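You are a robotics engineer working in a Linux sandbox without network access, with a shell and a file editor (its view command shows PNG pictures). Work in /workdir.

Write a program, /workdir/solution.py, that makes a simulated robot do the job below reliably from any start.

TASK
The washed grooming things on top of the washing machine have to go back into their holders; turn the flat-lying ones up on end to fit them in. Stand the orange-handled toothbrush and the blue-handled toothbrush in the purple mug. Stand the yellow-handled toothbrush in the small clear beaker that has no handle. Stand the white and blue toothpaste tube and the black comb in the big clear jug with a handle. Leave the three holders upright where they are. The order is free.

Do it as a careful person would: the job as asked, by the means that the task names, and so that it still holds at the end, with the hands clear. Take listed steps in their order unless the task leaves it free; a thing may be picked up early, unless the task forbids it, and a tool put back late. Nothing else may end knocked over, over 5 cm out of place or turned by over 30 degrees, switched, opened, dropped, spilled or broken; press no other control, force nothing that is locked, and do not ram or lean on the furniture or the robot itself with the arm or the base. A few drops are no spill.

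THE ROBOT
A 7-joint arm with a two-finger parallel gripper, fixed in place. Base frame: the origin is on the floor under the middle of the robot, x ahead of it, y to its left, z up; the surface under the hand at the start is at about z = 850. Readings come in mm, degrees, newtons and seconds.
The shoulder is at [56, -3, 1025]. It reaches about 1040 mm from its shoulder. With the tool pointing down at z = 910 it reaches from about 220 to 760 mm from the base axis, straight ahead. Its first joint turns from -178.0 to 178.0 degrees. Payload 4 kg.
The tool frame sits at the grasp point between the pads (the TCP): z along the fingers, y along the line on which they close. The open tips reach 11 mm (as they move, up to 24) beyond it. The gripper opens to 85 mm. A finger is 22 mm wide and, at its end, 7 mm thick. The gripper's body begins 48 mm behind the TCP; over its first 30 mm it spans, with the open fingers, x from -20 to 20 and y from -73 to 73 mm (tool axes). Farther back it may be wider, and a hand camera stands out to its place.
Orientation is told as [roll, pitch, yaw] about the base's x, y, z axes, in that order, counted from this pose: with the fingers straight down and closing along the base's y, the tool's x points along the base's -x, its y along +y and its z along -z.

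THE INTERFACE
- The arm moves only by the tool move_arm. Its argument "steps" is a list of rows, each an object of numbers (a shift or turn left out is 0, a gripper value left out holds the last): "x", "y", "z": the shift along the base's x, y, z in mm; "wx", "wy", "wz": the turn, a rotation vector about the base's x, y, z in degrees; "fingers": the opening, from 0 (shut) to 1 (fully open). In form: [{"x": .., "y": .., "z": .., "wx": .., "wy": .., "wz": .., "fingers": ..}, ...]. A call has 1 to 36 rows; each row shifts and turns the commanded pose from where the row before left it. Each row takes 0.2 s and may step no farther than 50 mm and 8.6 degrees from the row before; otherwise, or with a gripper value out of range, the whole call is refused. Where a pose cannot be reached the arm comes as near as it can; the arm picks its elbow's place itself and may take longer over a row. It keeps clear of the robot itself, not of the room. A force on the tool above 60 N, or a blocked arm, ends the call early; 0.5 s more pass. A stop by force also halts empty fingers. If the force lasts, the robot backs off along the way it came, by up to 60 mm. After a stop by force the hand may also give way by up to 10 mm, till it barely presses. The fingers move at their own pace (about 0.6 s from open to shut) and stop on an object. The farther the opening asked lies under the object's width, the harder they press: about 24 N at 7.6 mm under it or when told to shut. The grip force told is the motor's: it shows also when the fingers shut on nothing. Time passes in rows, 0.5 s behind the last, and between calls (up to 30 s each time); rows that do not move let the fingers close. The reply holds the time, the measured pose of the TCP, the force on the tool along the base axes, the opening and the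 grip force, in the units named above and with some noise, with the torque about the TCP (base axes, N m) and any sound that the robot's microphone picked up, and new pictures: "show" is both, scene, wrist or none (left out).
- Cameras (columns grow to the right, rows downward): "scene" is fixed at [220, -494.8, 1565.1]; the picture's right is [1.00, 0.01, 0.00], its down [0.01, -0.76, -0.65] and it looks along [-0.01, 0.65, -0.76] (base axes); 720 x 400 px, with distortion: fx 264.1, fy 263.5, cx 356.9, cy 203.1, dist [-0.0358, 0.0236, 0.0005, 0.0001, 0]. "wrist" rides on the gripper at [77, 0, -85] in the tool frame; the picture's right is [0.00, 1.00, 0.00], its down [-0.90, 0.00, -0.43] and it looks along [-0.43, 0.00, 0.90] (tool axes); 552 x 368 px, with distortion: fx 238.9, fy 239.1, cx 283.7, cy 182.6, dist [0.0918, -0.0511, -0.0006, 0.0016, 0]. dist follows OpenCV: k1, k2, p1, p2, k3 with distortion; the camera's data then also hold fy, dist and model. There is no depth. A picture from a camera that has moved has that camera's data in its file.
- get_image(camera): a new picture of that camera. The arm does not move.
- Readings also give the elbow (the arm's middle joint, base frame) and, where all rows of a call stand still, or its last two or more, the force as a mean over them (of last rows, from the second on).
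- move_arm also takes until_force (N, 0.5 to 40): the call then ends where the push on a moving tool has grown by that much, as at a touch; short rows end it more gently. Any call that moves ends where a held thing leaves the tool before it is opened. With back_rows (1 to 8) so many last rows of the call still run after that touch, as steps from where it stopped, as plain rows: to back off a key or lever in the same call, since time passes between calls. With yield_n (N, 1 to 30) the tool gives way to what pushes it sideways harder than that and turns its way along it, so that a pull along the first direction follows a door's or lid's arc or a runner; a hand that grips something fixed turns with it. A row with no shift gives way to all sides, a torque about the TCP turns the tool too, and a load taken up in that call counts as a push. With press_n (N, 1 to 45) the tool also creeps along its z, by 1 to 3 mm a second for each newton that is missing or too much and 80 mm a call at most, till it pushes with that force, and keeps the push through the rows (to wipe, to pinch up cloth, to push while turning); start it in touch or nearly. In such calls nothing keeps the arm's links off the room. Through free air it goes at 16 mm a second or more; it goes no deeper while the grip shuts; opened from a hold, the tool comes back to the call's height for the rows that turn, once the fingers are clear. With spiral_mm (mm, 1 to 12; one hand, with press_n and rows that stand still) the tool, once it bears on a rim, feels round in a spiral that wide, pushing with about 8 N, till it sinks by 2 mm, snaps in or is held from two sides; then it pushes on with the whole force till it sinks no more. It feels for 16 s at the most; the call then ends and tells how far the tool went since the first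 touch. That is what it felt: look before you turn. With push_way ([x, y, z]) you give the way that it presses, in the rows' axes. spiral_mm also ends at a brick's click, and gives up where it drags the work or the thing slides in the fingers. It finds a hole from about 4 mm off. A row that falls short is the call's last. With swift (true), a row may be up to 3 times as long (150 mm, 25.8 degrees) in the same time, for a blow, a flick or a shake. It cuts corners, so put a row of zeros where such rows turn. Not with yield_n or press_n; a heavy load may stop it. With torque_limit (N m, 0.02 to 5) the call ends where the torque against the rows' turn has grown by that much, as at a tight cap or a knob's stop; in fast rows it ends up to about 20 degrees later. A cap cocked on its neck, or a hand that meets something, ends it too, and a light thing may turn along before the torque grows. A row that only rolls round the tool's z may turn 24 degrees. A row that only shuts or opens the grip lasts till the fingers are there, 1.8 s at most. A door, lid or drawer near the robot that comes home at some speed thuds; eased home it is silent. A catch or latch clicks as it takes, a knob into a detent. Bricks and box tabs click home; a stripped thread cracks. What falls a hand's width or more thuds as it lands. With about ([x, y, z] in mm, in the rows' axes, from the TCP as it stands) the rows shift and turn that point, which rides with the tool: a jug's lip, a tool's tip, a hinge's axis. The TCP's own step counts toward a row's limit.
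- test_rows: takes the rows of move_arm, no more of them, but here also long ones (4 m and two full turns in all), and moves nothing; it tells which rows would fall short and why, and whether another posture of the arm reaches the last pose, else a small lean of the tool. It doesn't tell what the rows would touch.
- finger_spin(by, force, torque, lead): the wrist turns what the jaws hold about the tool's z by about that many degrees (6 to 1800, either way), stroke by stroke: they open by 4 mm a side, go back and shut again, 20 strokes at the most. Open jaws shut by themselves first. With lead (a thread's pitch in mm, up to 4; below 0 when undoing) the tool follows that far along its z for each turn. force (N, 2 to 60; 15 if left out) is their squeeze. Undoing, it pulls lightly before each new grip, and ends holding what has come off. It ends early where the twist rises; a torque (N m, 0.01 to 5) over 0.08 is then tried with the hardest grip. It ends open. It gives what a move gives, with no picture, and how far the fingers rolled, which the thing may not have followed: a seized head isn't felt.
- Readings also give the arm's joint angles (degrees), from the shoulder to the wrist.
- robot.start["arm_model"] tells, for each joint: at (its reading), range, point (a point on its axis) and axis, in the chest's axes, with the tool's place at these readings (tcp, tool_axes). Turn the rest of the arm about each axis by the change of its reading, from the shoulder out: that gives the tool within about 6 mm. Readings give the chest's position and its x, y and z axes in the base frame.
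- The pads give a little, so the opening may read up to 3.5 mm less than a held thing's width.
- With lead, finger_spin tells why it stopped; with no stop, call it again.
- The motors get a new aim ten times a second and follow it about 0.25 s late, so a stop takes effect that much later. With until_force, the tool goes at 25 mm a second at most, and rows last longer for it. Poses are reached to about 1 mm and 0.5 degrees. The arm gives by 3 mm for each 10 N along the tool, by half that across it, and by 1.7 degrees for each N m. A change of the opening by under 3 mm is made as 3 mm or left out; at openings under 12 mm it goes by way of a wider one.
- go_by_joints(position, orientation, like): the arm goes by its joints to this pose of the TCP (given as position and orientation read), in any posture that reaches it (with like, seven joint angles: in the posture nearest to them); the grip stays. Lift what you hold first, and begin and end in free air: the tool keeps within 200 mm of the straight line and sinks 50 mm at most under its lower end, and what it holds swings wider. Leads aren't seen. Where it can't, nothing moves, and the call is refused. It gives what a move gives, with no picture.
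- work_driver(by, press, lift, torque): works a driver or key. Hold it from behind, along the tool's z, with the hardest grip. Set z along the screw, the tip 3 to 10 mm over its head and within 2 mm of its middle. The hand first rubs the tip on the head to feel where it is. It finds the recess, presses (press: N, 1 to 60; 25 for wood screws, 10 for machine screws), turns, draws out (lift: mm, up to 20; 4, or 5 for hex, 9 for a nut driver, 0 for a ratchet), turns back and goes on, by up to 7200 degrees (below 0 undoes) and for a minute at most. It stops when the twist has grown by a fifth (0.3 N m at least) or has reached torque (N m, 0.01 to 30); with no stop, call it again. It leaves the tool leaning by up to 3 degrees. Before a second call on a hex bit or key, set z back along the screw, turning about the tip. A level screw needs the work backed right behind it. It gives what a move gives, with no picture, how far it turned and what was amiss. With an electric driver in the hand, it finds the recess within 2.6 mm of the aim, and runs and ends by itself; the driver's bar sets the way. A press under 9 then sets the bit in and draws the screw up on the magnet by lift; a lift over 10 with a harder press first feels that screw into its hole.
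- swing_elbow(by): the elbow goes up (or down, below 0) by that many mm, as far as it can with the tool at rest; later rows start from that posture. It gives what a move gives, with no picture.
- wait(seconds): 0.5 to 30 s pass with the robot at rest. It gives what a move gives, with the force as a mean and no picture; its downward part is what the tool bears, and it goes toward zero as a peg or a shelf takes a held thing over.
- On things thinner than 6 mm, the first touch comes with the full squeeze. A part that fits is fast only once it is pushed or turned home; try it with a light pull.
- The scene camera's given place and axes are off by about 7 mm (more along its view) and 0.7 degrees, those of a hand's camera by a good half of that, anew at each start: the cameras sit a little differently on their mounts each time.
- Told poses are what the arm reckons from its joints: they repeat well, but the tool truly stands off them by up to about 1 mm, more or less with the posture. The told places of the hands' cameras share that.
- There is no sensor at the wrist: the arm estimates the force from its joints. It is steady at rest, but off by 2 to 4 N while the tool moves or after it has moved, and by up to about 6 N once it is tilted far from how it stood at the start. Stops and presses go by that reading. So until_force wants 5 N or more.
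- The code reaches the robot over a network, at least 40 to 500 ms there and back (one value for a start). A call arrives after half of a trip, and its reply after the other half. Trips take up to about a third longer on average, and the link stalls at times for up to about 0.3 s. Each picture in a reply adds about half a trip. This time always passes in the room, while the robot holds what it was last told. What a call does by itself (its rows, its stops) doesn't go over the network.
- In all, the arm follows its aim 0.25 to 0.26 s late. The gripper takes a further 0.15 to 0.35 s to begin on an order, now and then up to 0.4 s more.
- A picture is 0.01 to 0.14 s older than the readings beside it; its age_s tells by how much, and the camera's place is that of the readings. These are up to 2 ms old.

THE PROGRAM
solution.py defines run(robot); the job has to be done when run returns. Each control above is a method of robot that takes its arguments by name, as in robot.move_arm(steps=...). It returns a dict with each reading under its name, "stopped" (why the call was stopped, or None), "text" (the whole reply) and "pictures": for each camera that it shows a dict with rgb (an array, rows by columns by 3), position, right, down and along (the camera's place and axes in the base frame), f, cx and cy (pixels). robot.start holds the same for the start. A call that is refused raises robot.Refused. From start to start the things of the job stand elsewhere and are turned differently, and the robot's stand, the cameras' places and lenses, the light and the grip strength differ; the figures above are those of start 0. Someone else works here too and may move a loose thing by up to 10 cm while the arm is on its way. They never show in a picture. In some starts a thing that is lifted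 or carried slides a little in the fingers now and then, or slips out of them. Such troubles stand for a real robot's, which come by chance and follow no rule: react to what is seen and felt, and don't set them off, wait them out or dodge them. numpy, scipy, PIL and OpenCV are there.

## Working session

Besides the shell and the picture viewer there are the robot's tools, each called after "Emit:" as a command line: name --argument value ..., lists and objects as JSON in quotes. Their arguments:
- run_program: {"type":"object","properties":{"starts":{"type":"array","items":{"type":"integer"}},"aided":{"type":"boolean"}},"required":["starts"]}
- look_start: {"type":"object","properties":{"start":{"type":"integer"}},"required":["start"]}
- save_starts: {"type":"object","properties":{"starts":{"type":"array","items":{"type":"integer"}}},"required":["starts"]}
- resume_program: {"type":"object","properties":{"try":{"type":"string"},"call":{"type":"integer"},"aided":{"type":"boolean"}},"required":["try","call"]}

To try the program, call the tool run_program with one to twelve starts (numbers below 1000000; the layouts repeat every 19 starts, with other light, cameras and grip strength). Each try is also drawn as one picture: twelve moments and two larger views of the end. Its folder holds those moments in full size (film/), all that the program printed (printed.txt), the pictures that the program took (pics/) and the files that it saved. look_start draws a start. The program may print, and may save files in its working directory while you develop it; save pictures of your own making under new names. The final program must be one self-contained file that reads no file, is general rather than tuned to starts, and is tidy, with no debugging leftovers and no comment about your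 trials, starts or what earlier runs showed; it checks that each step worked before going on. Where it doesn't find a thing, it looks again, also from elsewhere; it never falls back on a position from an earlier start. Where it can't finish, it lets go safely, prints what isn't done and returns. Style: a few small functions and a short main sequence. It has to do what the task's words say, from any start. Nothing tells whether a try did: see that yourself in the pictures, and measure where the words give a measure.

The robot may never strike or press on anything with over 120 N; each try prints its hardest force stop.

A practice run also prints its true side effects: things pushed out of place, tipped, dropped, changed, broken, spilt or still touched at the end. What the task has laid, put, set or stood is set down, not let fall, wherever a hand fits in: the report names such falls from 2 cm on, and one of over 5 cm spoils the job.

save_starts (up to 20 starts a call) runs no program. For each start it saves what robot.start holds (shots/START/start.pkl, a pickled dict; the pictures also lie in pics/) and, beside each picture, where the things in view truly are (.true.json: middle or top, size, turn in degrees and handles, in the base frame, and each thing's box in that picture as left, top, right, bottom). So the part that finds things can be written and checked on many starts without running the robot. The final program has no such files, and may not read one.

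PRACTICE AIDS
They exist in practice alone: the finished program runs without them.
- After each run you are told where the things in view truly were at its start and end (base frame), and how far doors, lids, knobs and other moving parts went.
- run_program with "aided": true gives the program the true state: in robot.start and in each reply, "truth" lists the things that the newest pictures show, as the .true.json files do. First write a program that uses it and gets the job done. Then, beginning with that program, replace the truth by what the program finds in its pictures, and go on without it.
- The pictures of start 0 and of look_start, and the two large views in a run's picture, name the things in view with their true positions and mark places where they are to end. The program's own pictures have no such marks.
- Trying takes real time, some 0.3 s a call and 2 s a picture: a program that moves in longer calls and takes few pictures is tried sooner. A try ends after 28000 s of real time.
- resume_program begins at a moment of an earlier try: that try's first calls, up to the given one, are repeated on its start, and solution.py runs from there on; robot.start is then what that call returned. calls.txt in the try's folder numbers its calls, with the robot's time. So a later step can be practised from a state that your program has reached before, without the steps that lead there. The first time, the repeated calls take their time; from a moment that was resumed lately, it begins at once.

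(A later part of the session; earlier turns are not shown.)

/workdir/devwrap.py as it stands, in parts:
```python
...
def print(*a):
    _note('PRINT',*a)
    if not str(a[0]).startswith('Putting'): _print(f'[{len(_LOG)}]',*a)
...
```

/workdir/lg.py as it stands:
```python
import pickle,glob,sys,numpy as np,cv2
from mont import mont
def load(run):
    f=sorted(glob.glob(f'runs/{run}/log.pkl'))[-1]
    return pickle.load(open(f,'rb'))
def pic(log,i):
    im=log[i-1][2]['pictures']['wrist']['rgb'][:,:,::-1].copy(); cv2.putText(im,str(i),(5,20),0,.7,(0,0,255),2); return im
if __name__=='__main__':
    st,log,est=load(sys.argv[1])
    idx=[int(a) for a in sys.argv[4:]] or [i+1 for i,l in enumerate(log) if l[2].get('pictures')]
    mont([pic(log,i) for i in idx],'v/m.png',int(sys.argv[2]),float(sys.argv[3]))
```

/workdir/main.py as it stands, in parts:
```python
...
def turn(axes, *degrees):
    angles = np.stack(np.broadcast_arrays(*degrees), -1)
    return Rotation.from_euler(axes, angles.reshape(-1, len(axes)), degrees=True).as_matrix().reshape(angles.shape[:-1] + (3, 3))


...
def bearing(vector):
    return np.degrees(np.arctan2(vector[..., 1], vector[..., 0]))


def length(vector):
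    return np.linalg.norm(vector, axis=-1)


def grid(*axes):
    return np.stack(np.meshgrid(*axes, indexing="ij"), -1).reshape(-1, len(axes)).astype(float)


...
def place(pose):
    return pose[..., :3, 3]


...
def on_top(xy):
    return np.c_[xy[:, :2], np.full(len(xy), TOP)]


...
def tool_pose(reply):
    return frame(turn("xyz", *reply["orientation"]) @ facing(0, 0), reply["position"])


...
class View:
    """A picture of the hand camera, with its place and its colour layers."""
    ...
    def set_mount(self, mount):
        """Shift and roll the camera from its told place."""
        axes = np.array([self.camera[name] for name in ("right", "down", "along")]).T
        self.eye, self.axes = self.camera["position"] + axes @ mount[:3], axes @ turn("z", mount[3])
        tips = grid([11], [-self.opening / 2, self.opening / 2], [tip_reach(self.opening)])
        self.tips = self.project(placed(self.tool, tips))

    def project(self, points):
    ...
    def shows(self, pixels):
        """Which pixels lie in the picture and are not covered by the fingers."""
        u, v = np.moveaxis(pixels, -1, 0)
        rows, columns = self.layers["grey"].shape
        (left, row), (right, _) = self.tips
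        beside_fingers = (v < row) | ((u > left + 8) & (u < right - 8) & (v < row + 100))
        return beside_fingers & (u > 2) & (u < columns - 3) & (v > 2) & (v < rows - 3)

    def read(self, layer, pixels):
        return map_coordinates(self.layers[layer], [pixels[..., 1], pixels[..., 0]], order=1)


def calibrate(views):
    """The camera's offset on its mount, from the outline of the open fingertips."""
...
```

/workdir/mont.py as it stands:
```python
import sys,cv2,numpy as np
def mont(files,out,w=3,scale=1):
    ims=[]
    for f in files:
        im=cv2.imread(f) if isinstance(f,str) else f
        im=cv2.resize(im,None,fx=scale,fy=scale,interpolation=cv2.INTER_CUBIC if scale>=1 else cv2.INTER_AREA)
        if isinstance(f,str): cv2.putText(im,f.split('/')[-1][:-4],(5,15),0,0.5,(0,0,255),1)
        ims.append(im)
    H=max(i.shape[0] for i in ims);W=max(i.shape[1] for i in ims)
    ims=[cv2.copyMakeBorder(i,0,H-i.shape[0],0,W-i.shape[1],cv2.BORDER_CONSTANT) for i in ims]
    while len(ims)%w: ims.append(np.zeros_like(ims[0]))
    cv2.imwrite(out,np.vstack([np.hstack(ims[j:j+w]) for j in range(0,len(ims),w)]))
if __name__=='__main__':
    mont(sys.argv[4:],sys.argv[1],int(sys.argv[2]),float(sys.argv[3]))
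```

```bash
cd /workdir && python3 tr.py 009_start6 314 333 | cut -c1-140; cat > sl.py <<'EOF'
"""per carry: the true pose of the held thing in the tool frame over time"""
import lg,sys,numpy as np
from main import tool_pose,place,length,stance
N=('toothbrush','comb','mint paste tube')
for run in sys.argv[1:]:
    st,log,est=lg.load(run); holding=False; out=[]
    for i,(n,k,r) in enumerate(log):
        f=k.get('steps',[{}])[0].get('fingers')
        if f==0 and r['width']>2: holding=True; t0=r['time_s']; ref=None; name=None; w0=r['width']; line=''
        elif holding and (f is not None or r['width']<1): 
            holding=False; out.append(f"{name} w{w0:.0f} {r['time_s']-t0:.0f}s{line}"+(f' LOST@{i+1}' if r['width']<1 else ''))
        if holding:
            P=tool_pose(r); c=[(length(place(P)-t['centre']),t) for t in r['truth'] if t['name'] in N and (name is None or t['name']==name)]
            if c:
                d,t=min(c,key=lambda x:x[0]); name=t['name']; q=(np.array(t['centre'])-place(P))@P[:3,:3]
                if ref is None: ref=q
                if length(q-ref)>2.5: line+=f" [{i+1} +{r['time_s']-t0:.1f}s d{(q-ref).round().astype(int).tolist()} w{r['width']}]"; ref=q
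    print(run,'; '.join(out))
EOF
python3 sl.py 006_start0 008_start0 008_start1 009_start{2,3,4,5,6,7}
```

```text
314 mv 15 t 815.0 [ 753.2 259.5 1117.3 1. -24.7] F [-0.9, 0.1, -0.5] w 85.1 
316 mv 12 t 819.0 [ 600.8 248.8 1118.6 -68.7 -25.3] F [0.8, -0.5, 1.0] w 85.1 
317 holder beaker <[914.9 356.6 850. ] z-az 0 lean 0 x-az 0> 0.25 
318 mv 18 t 824.3 [ 206. 306. 1190.1 36.1 -12.1] F [-0.3, 0.9, -0.4] w 85.1 
320 mv 8 t 827.5 [ 314.4 153.2 1189.7 5.9 -11.7] F [0.1, 0.0, -0.6] w 85.1 
322 mv 8 t 830.9 [ 369.5 -26.4 1190. -24. -12.1] F [-0.1, 1.8, -0.6] w 85.1 
324 mv 8 t 834.0 [ 540.9 7.9 1189.9 -19.3 -11.8] F [0.0, 1.0, 0.3] w 85.1 
326 mv 10 t 838.4 [ 486. 235.4 1191.3 6.1 -12. ] F [-0.4, 0.1, 0.7] w 85.1 
328 mv 9 t 841.8 [ 354.2 406.6 1189.7 28.5 -12.1] F [0.1, 0.4, 0.5] w 85.1 
329 holder beaker <[921.3 271.1 850. ] z-az 0 lean 0 x-az 0> 0.38 
330 mv 18 t 850.5 [ 772.3 194.4 1117.9 -3.4 -24.9] F [-0.3, 1.8, -0.3] w 85.1 
332 mv 12 t 854.5 [ 621.3 200.7 1118.5 -73.7 -24.8] F [0.3, -0.5, 1.6] w 85.1 
333 holder beaker <[906.3 245. 850. ] z-az 0 lean 0 x-az 0> 0.25 
333 holder beaker <[704.9 -76. 850. ] z-az 0 lean 0 x-az 0> 0.36 
006_start0 mint paste tube w13 22s; toothbrush w6 22s [91 +11.8s d[3, 0, 2] w6.0]; toothbrush w10 22s; toothbrush w10 22s [143 +9.0s d[-1, 0, 3] w9.5]
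008_start0 mint paste tube w13 15s [45 +1.9s d[21, -2, 13] w6.5]; mint paste tube w13 5s LOST@92; comb w33 22s; toothbrush w6 22s; toothbrush w6 24s; toothbrush w6 23s
008_start1 mint paste tube w40 21s; comb w33 43s; toothbrush w6 28s; toothbrush w6 21s; toothbrush w6 20s [168 +7.4s d[-1, 0, 3] w6.0]
009_start2 mint paste tube w12 20s; comb w33 38s; toothbrush w6 19s; toothbrush w6 20s; toothbrush w6 19s
009_start3 mint paste tube w12 21s; comb w33 38s; toothbrush w6 20s; toothbrush w6 19s; toothbrush w6 19s
009_start4 mint paste tube w12 20s; comb w33 92s [76 +15.6s d[-3, 0, 4] w32.8] [78 +20.0s d[-3, 0, 4] w32.8] [84 +29.4s d[-2, 0, 1] w32.8] [88 +36.2s d[-2, 0, 2] w32.8] [95 +62.6s d[-3, 1, 3] w32.8] [102 +90.4s d[-13, 0, 8] w32.8] LOST@103; None w6 21s; None w6 21s; None w6 85s; None w6 20s
009_start5 mint paste tube w13 28s; comb w33 39s; toothbrush w6 20s; toothbrush w6 19s; toothbrush w6 18s
009_start6 mint paste tube w12 5s LOST@44; comb w33 85s [105 +6.4s d[-5, -1, 5] w32.6] [115 +26.7s d[2, 0, 2] w32.6] [136 +70.4s d[-2, 0, 2] w32.6] [139 +79.0s d[-2, 1, 2] w32.6] [140 +83.4s d[10, 0, -9] w32.6]; comb w33 20s; toothbrush w6 20s; toothbrush w6 22s [253 +8.4s d[-1, 0, 3] w6.1]; toothbrush w6 64s [304 +55.2s d[0, 0, 3] w6.1]
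009_start7 mint paste tube w39 20s; comb w33 79s; comb w33 31s; toothbrush w6 19s; toothbrush w6 20s; toothbrush w6 19s
```

```bash
cd /workdir && python3 tr.py 009_start6 268 304 est | grep -v TRUE | cut -c1-140; python3 tr.py 009_start7 34 42 | cut -c1-140; python3 - <<'EOF'
import lg,cv2
from mont import mont
a=lg.load('008_start1')[1]; b=lg.load('009_start7')[1]; c=lg.load('009_start6')[1]
pc=[i+1 for i,l in enumerate(c) if l[2].get('pictures') and 278<i<300]
pb=[i+1 for i,l in enumerate(b) if l[2].get('pictures') and 38<i<50]
print(pc,pb)
mont([lg.pic(a,42),lg.pic(b,pb[0]),lg.pic(b,pb[1])]+[lg.pic(c,i) for i in pc[:3]],'v/m.png',3,1)
EOF
```

```text
268 holder mug <[559.8 488. 850. ] z-az 0 lean 0 x-az 0> 0.90 
268 stowed blue <[538.9 491.6 854. ] z-az 2 lean 29 x-az 15> 0.99 
268 stowed orange <[544.4 478.7 854. ] z-az -2 lean 26 x-az 10> 1.08 
268 PRINT Putting the yellow in the beaker.
268 plan_grip yellow hand [350.3 233.9 877.2 -45. 30. ] held [100.6 0. 82.6] open 32 
272 loose yellow <[258. 325.7 856. ] z-az -44 lean 90 x-az 136> 0.70 
272 plan_grip yellow hand [350. 236. 877.2 -44.3 30. ] held [100.6 0. 82.6] open 32 
274 loose yellow <[257.7 326.7 856. ] z-az -44 lean 90 x-az 136> 0.81 
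274 plan_grip yellow hand [349.7 237. 877.2 -44.3 30. ] held [100.6 -0. 82.6] open 32 
277 mv 13 t 736.3 [349.4 236.4 875.8 -44.4 30.2] F [0.8, -1.7, 0.6] w 31.7 stopped in row 11 as was asked; the commanded pose now lies on th
281 held yellow <[101.6 -0.3 83.1] z-az 180 lean 120 x-az -0> 0.67 
283 held yellow <[101.5 -1.2 83.1] z-az 179 lean 120 x-az -1> 0.59 
283 holder beaker <[890.4 536.6 850. ] z-az 0 lean 0 x-az 0> 0.26 
287 holder beaker <[911.3 559. 850. ] z-az 0 lean 0 x-az 0> 0.28 
299 holder beaker <[881.2 324.8 850. ] z-az 0 lean 0 x-az 0> 0.35 
303 holder beaker <[903.4 352.4 850. ] z-az 0 lean 0 x-az 0> 0.26 
303 plan_setting yellow [-13. 3.2 6.7 2.8] 
34 mv 17 t 98.3 [ 202.5 348.3 1117.5 43.6 -25.1] F [-0.3, 2.9, 1.1] w 85.1 
36 mv 12 t 102.9 [ 119.2 434.3 1118. -26.3 -24.9] F [2.1, 0.1, 0.6] w 85.1 
37 loose tube <[219.5 449.4 850. ] z-az 0 lean 0 x-az 149> 0.54 
37 PRINT Putting the tube in the jug.
37 plan_grip tube hand [211.8 453. 988.5 -25.5 -45. ] held [ 91.9 0. 103.9] open 78 
38 mv 6 t 107.1 [ 212.2 453.7 1046.9 -25.6 -44.9] F [-0.1, 3.2, -0.5] w 85.1 
39 mv 1 t 108.3 [ 211.7 453.1 1046.1 -25.5 -44.9] F [0.8, 2.3, -0.2] w 78.0 
40 mv 1 t 109.1 [ 211.7 453.4 1038.9 -25.5 -44.9] F [2.1, 2.4, 1.1] w 78.0 
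41 loose tube <[218.5 450.4 850. ] z-az 0 lean 0 x-az -26> 0.71 
41 plan_grip tube hand [210.9 454.2 988.5 -26.3 -45. ] held [ 91.9 0. 103.9] open 78 
42 mv 1 t 112.5 [ 211.2 453.6 1033.1 -26.4 -45.4] F [1.6, 2.8, 1.3] w 78.0 
[281, 283, 285, 287, 289, 291, 293, 295, 297, 299] [41, 46, 48]
```

View /workdir/v/m.png

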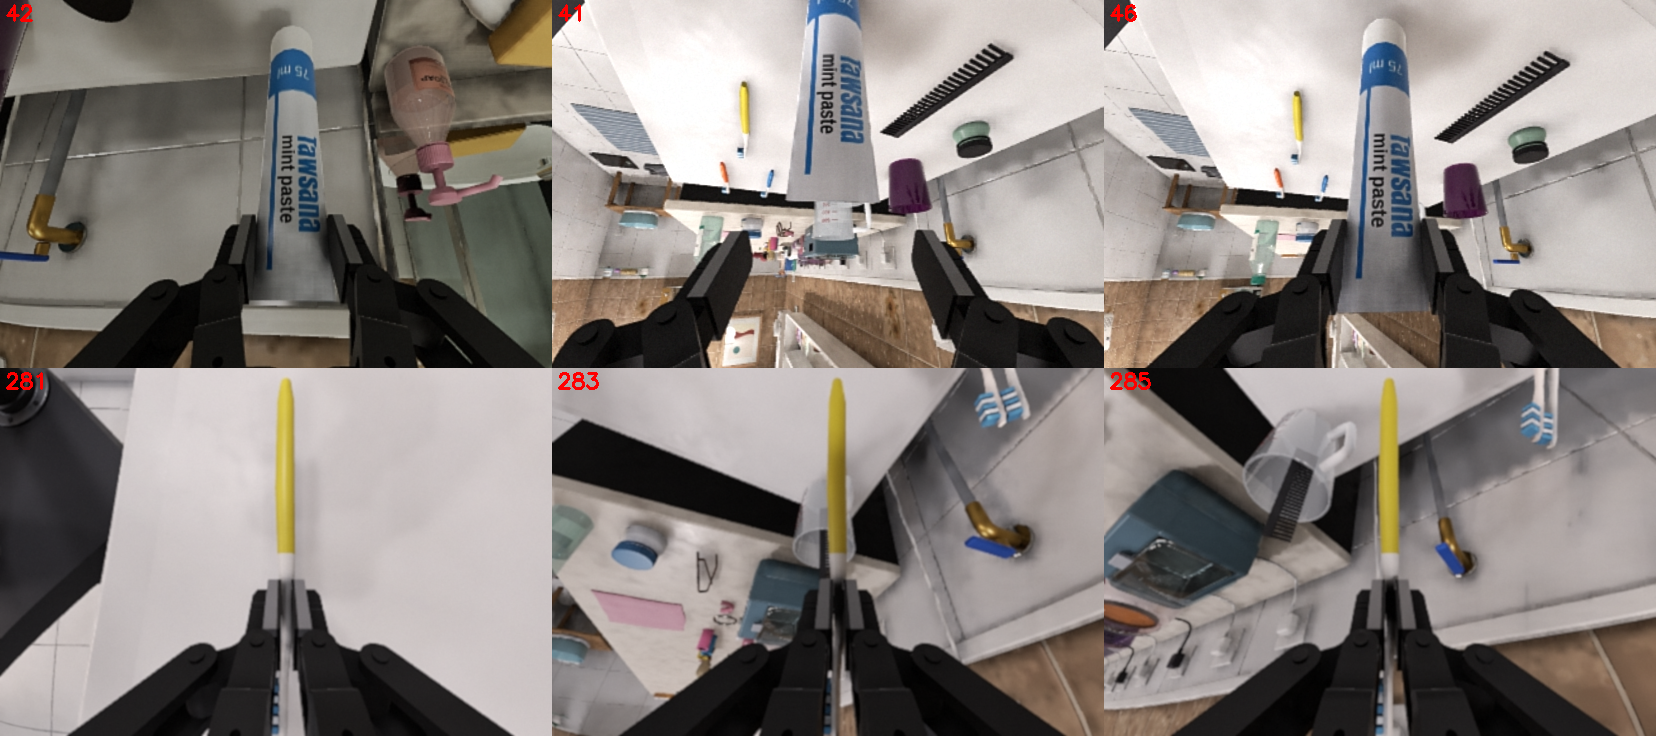

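```bash
cd /workdir && for s in 2 3 4 5 6 7; do echo "start $s"; python3 tr.py 009_start$s 0 40 est | grep -E "holder|calib" | awk '{printf "%s %s %s %s %s | ", $1,$3,$4,$5,$NF}'; echo; done; python3 tr.py 009_start6 60 200 est | grep -E "holder beaker"; python3 lg.py 009_start6 4 0.7 11 13 15 17 19 21 31 33 49 51 57 59
```

```text
start 2
9 [ 2. 1.8 0.2] | 21 mug <[557.3 418.4 1.25 | 25 mug <[558.6 421.5 1.14 | 25 jug <[708.5 247.7 0.61 | 29 jug <[709.4 249.7 0.66 | 29 beaker <[248.9 468.7 0.45 | 33 beaker <[249.5 469.9 0.40 | 
start 3
9 [-5.8 5. -8.4 -0.1] | 21 mug <[558.9 349.7 1.30 | 25 mug <[558.2 349.7 1.17 | 25 jug <[665.8 179.3 0.53 | 29 jug <[669.4 176.2 0.57 | 29 beaker <[293.5 463.3 0.42 | 33 beaker <[295.3 462. 0.57 | 
start 4
9 [-3.3 4.5 4.9 0.9] | 21 mug <[487. 611.3 1.03 | 25 mug <[487.8 613.6 1.16 | 25 jug <[650.5 324.2 0.45 | 29 jug <[648.7 323.8 0.39 | 29 beaker <[223.6 405.7 0.32 | 33 beaker <[220.7 400.7 0.29 | 
start 5
9 [ 3.1 1.6 -0.5] | 21 mug <[362.6 338.9 1.19 | 25 mug <[362.5 338.8 1.11 | 25 jug <[600.8 360. 0.51 | 29 jug <[600.8 358.7 0.54 | 29 beaker <[217.6 463.8 0.40 | 33 beaker <[220.1 461.5 0.50 | 
start 6
9 [-1.8 0.1 5.3 ] | 21 mug <[567.2 488.6 1.23 | 25 mug <[560.2 488.2 1.09 | 25 jug <[760.9 264.9 0.62 | 29 jug <[760. 267.4 0.67 | 29 beaker <[706.2 -77.8 0.36 | 33 beaker <[701. -67.9 0.31 | 
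start 7
9 [ 1.9 -0.6 0.3] | 21 mug <[560.3 436.9 1.20 | 25 mug <[560. 438.1 1.14 | 25 jug <[611.1 258.4 0.47 | 29 jug <[609.6 253.2 0.34 | 29 beaker <[475.8 345.6 0.41 | 33 beaker <[475.5 345.9 0.39 | 
67 holder beaker <[773. 559.6 850. ] z-az 0 lean 0 x-az 0> 0.33 
71 holder beaker <[801.3 564.4 850. ] z-az 0 lean 0 x-az 0> 0.13 
71 holder beaker <[987.8 214.3 850. ] z-az 0 lean 0 x-az 0> 0.32 
75 holder beaker <[976.7 240.9 850. ] z-az 0 lean 0 x-az 0> 0.18 
75 holder beaker <[821.3 575.9 850. ] z-az 0 lean 0 x-az 0> 0.32 
79 holder beaker <[833.1 549.6 850. ] z-az 0 lean 0 x-az 0> 0.21 
165 holder beaker <[908.1 528.9 850. ] z-az 0 lean 0 x-az 0> 0.34 
169 holder beaker <[880.5 552.2 850. ] z-az 0 lean 0 x-az 0> 0.27 
```

View /workdir/v/m.png

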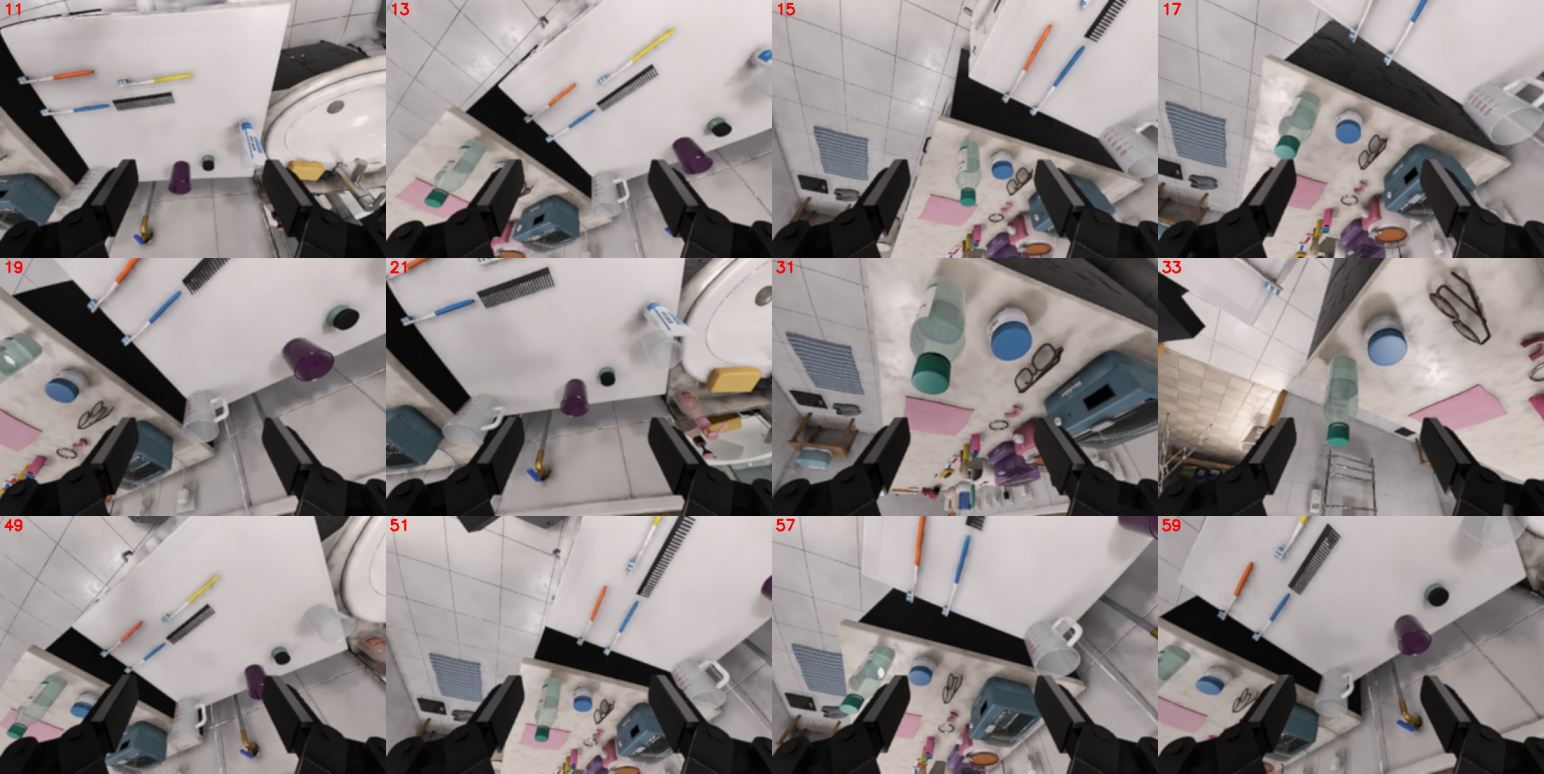

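```bash
cd /workdir && cat > ortho.py <<'EOF'
from main import *
import lg,ds
from mont import mont
ims=[]
for s in (0,3,9):
    st,log,T=ds.load(s)
    V=[View(r,np.zeros(4)) for _,r in log]; m=calibrate(V[:4]); [v.set_mount(m) for v in V]
    a=0 if s==0 else 45.
    br=min(T['brushes'],key=lambda c:c[1] if s else c[0]); R=turn('z',a); o=np.array([*br[:2],0])-R@[421,-221,0]
    P=grid(np.arange(1000,250,-1.5),np.arange(400,-400,-1.5)); W=on_top(P)@R.T+o
    acc=[]
    for v in V:
        px=v.project(W); ok=v.shows(px); g=v.read('grey',px); g[~ok]=np.nan; acc.append(g)
    g=np.nan_to_num(np.nanmedian(acc,0)).reshape(500,-1); im=cv2.cvtColor(np.clip(g*200,0,255).astype(np.uint8),cv2.COLOR_GRAY2BGR)
    for x in range(300,1000,100): cv2.putText(im,f'- {x}',(0,int((1000-x)/1.5)+4),0,.4,(0,0,255))
    for y in range(-300,400,100): cv2.putText(im,f'|{y}',(int((400-y)/1.5)-1,495),0,.4,(0,0,255))
    ims.append(im); print(s,o,bearing(np.array(st['position'])))
mont(ims,'v/m.png',3,1)
EOF
python3 ortho.py 2>/dev/null
```

```text
0 [0. 0. 0.] 16.90915532255739
3 [  35.04 -106.42    0.  ] 48.74820777034892
9 [-35.96 -35.42   0.  ] 12.89410199137685
```

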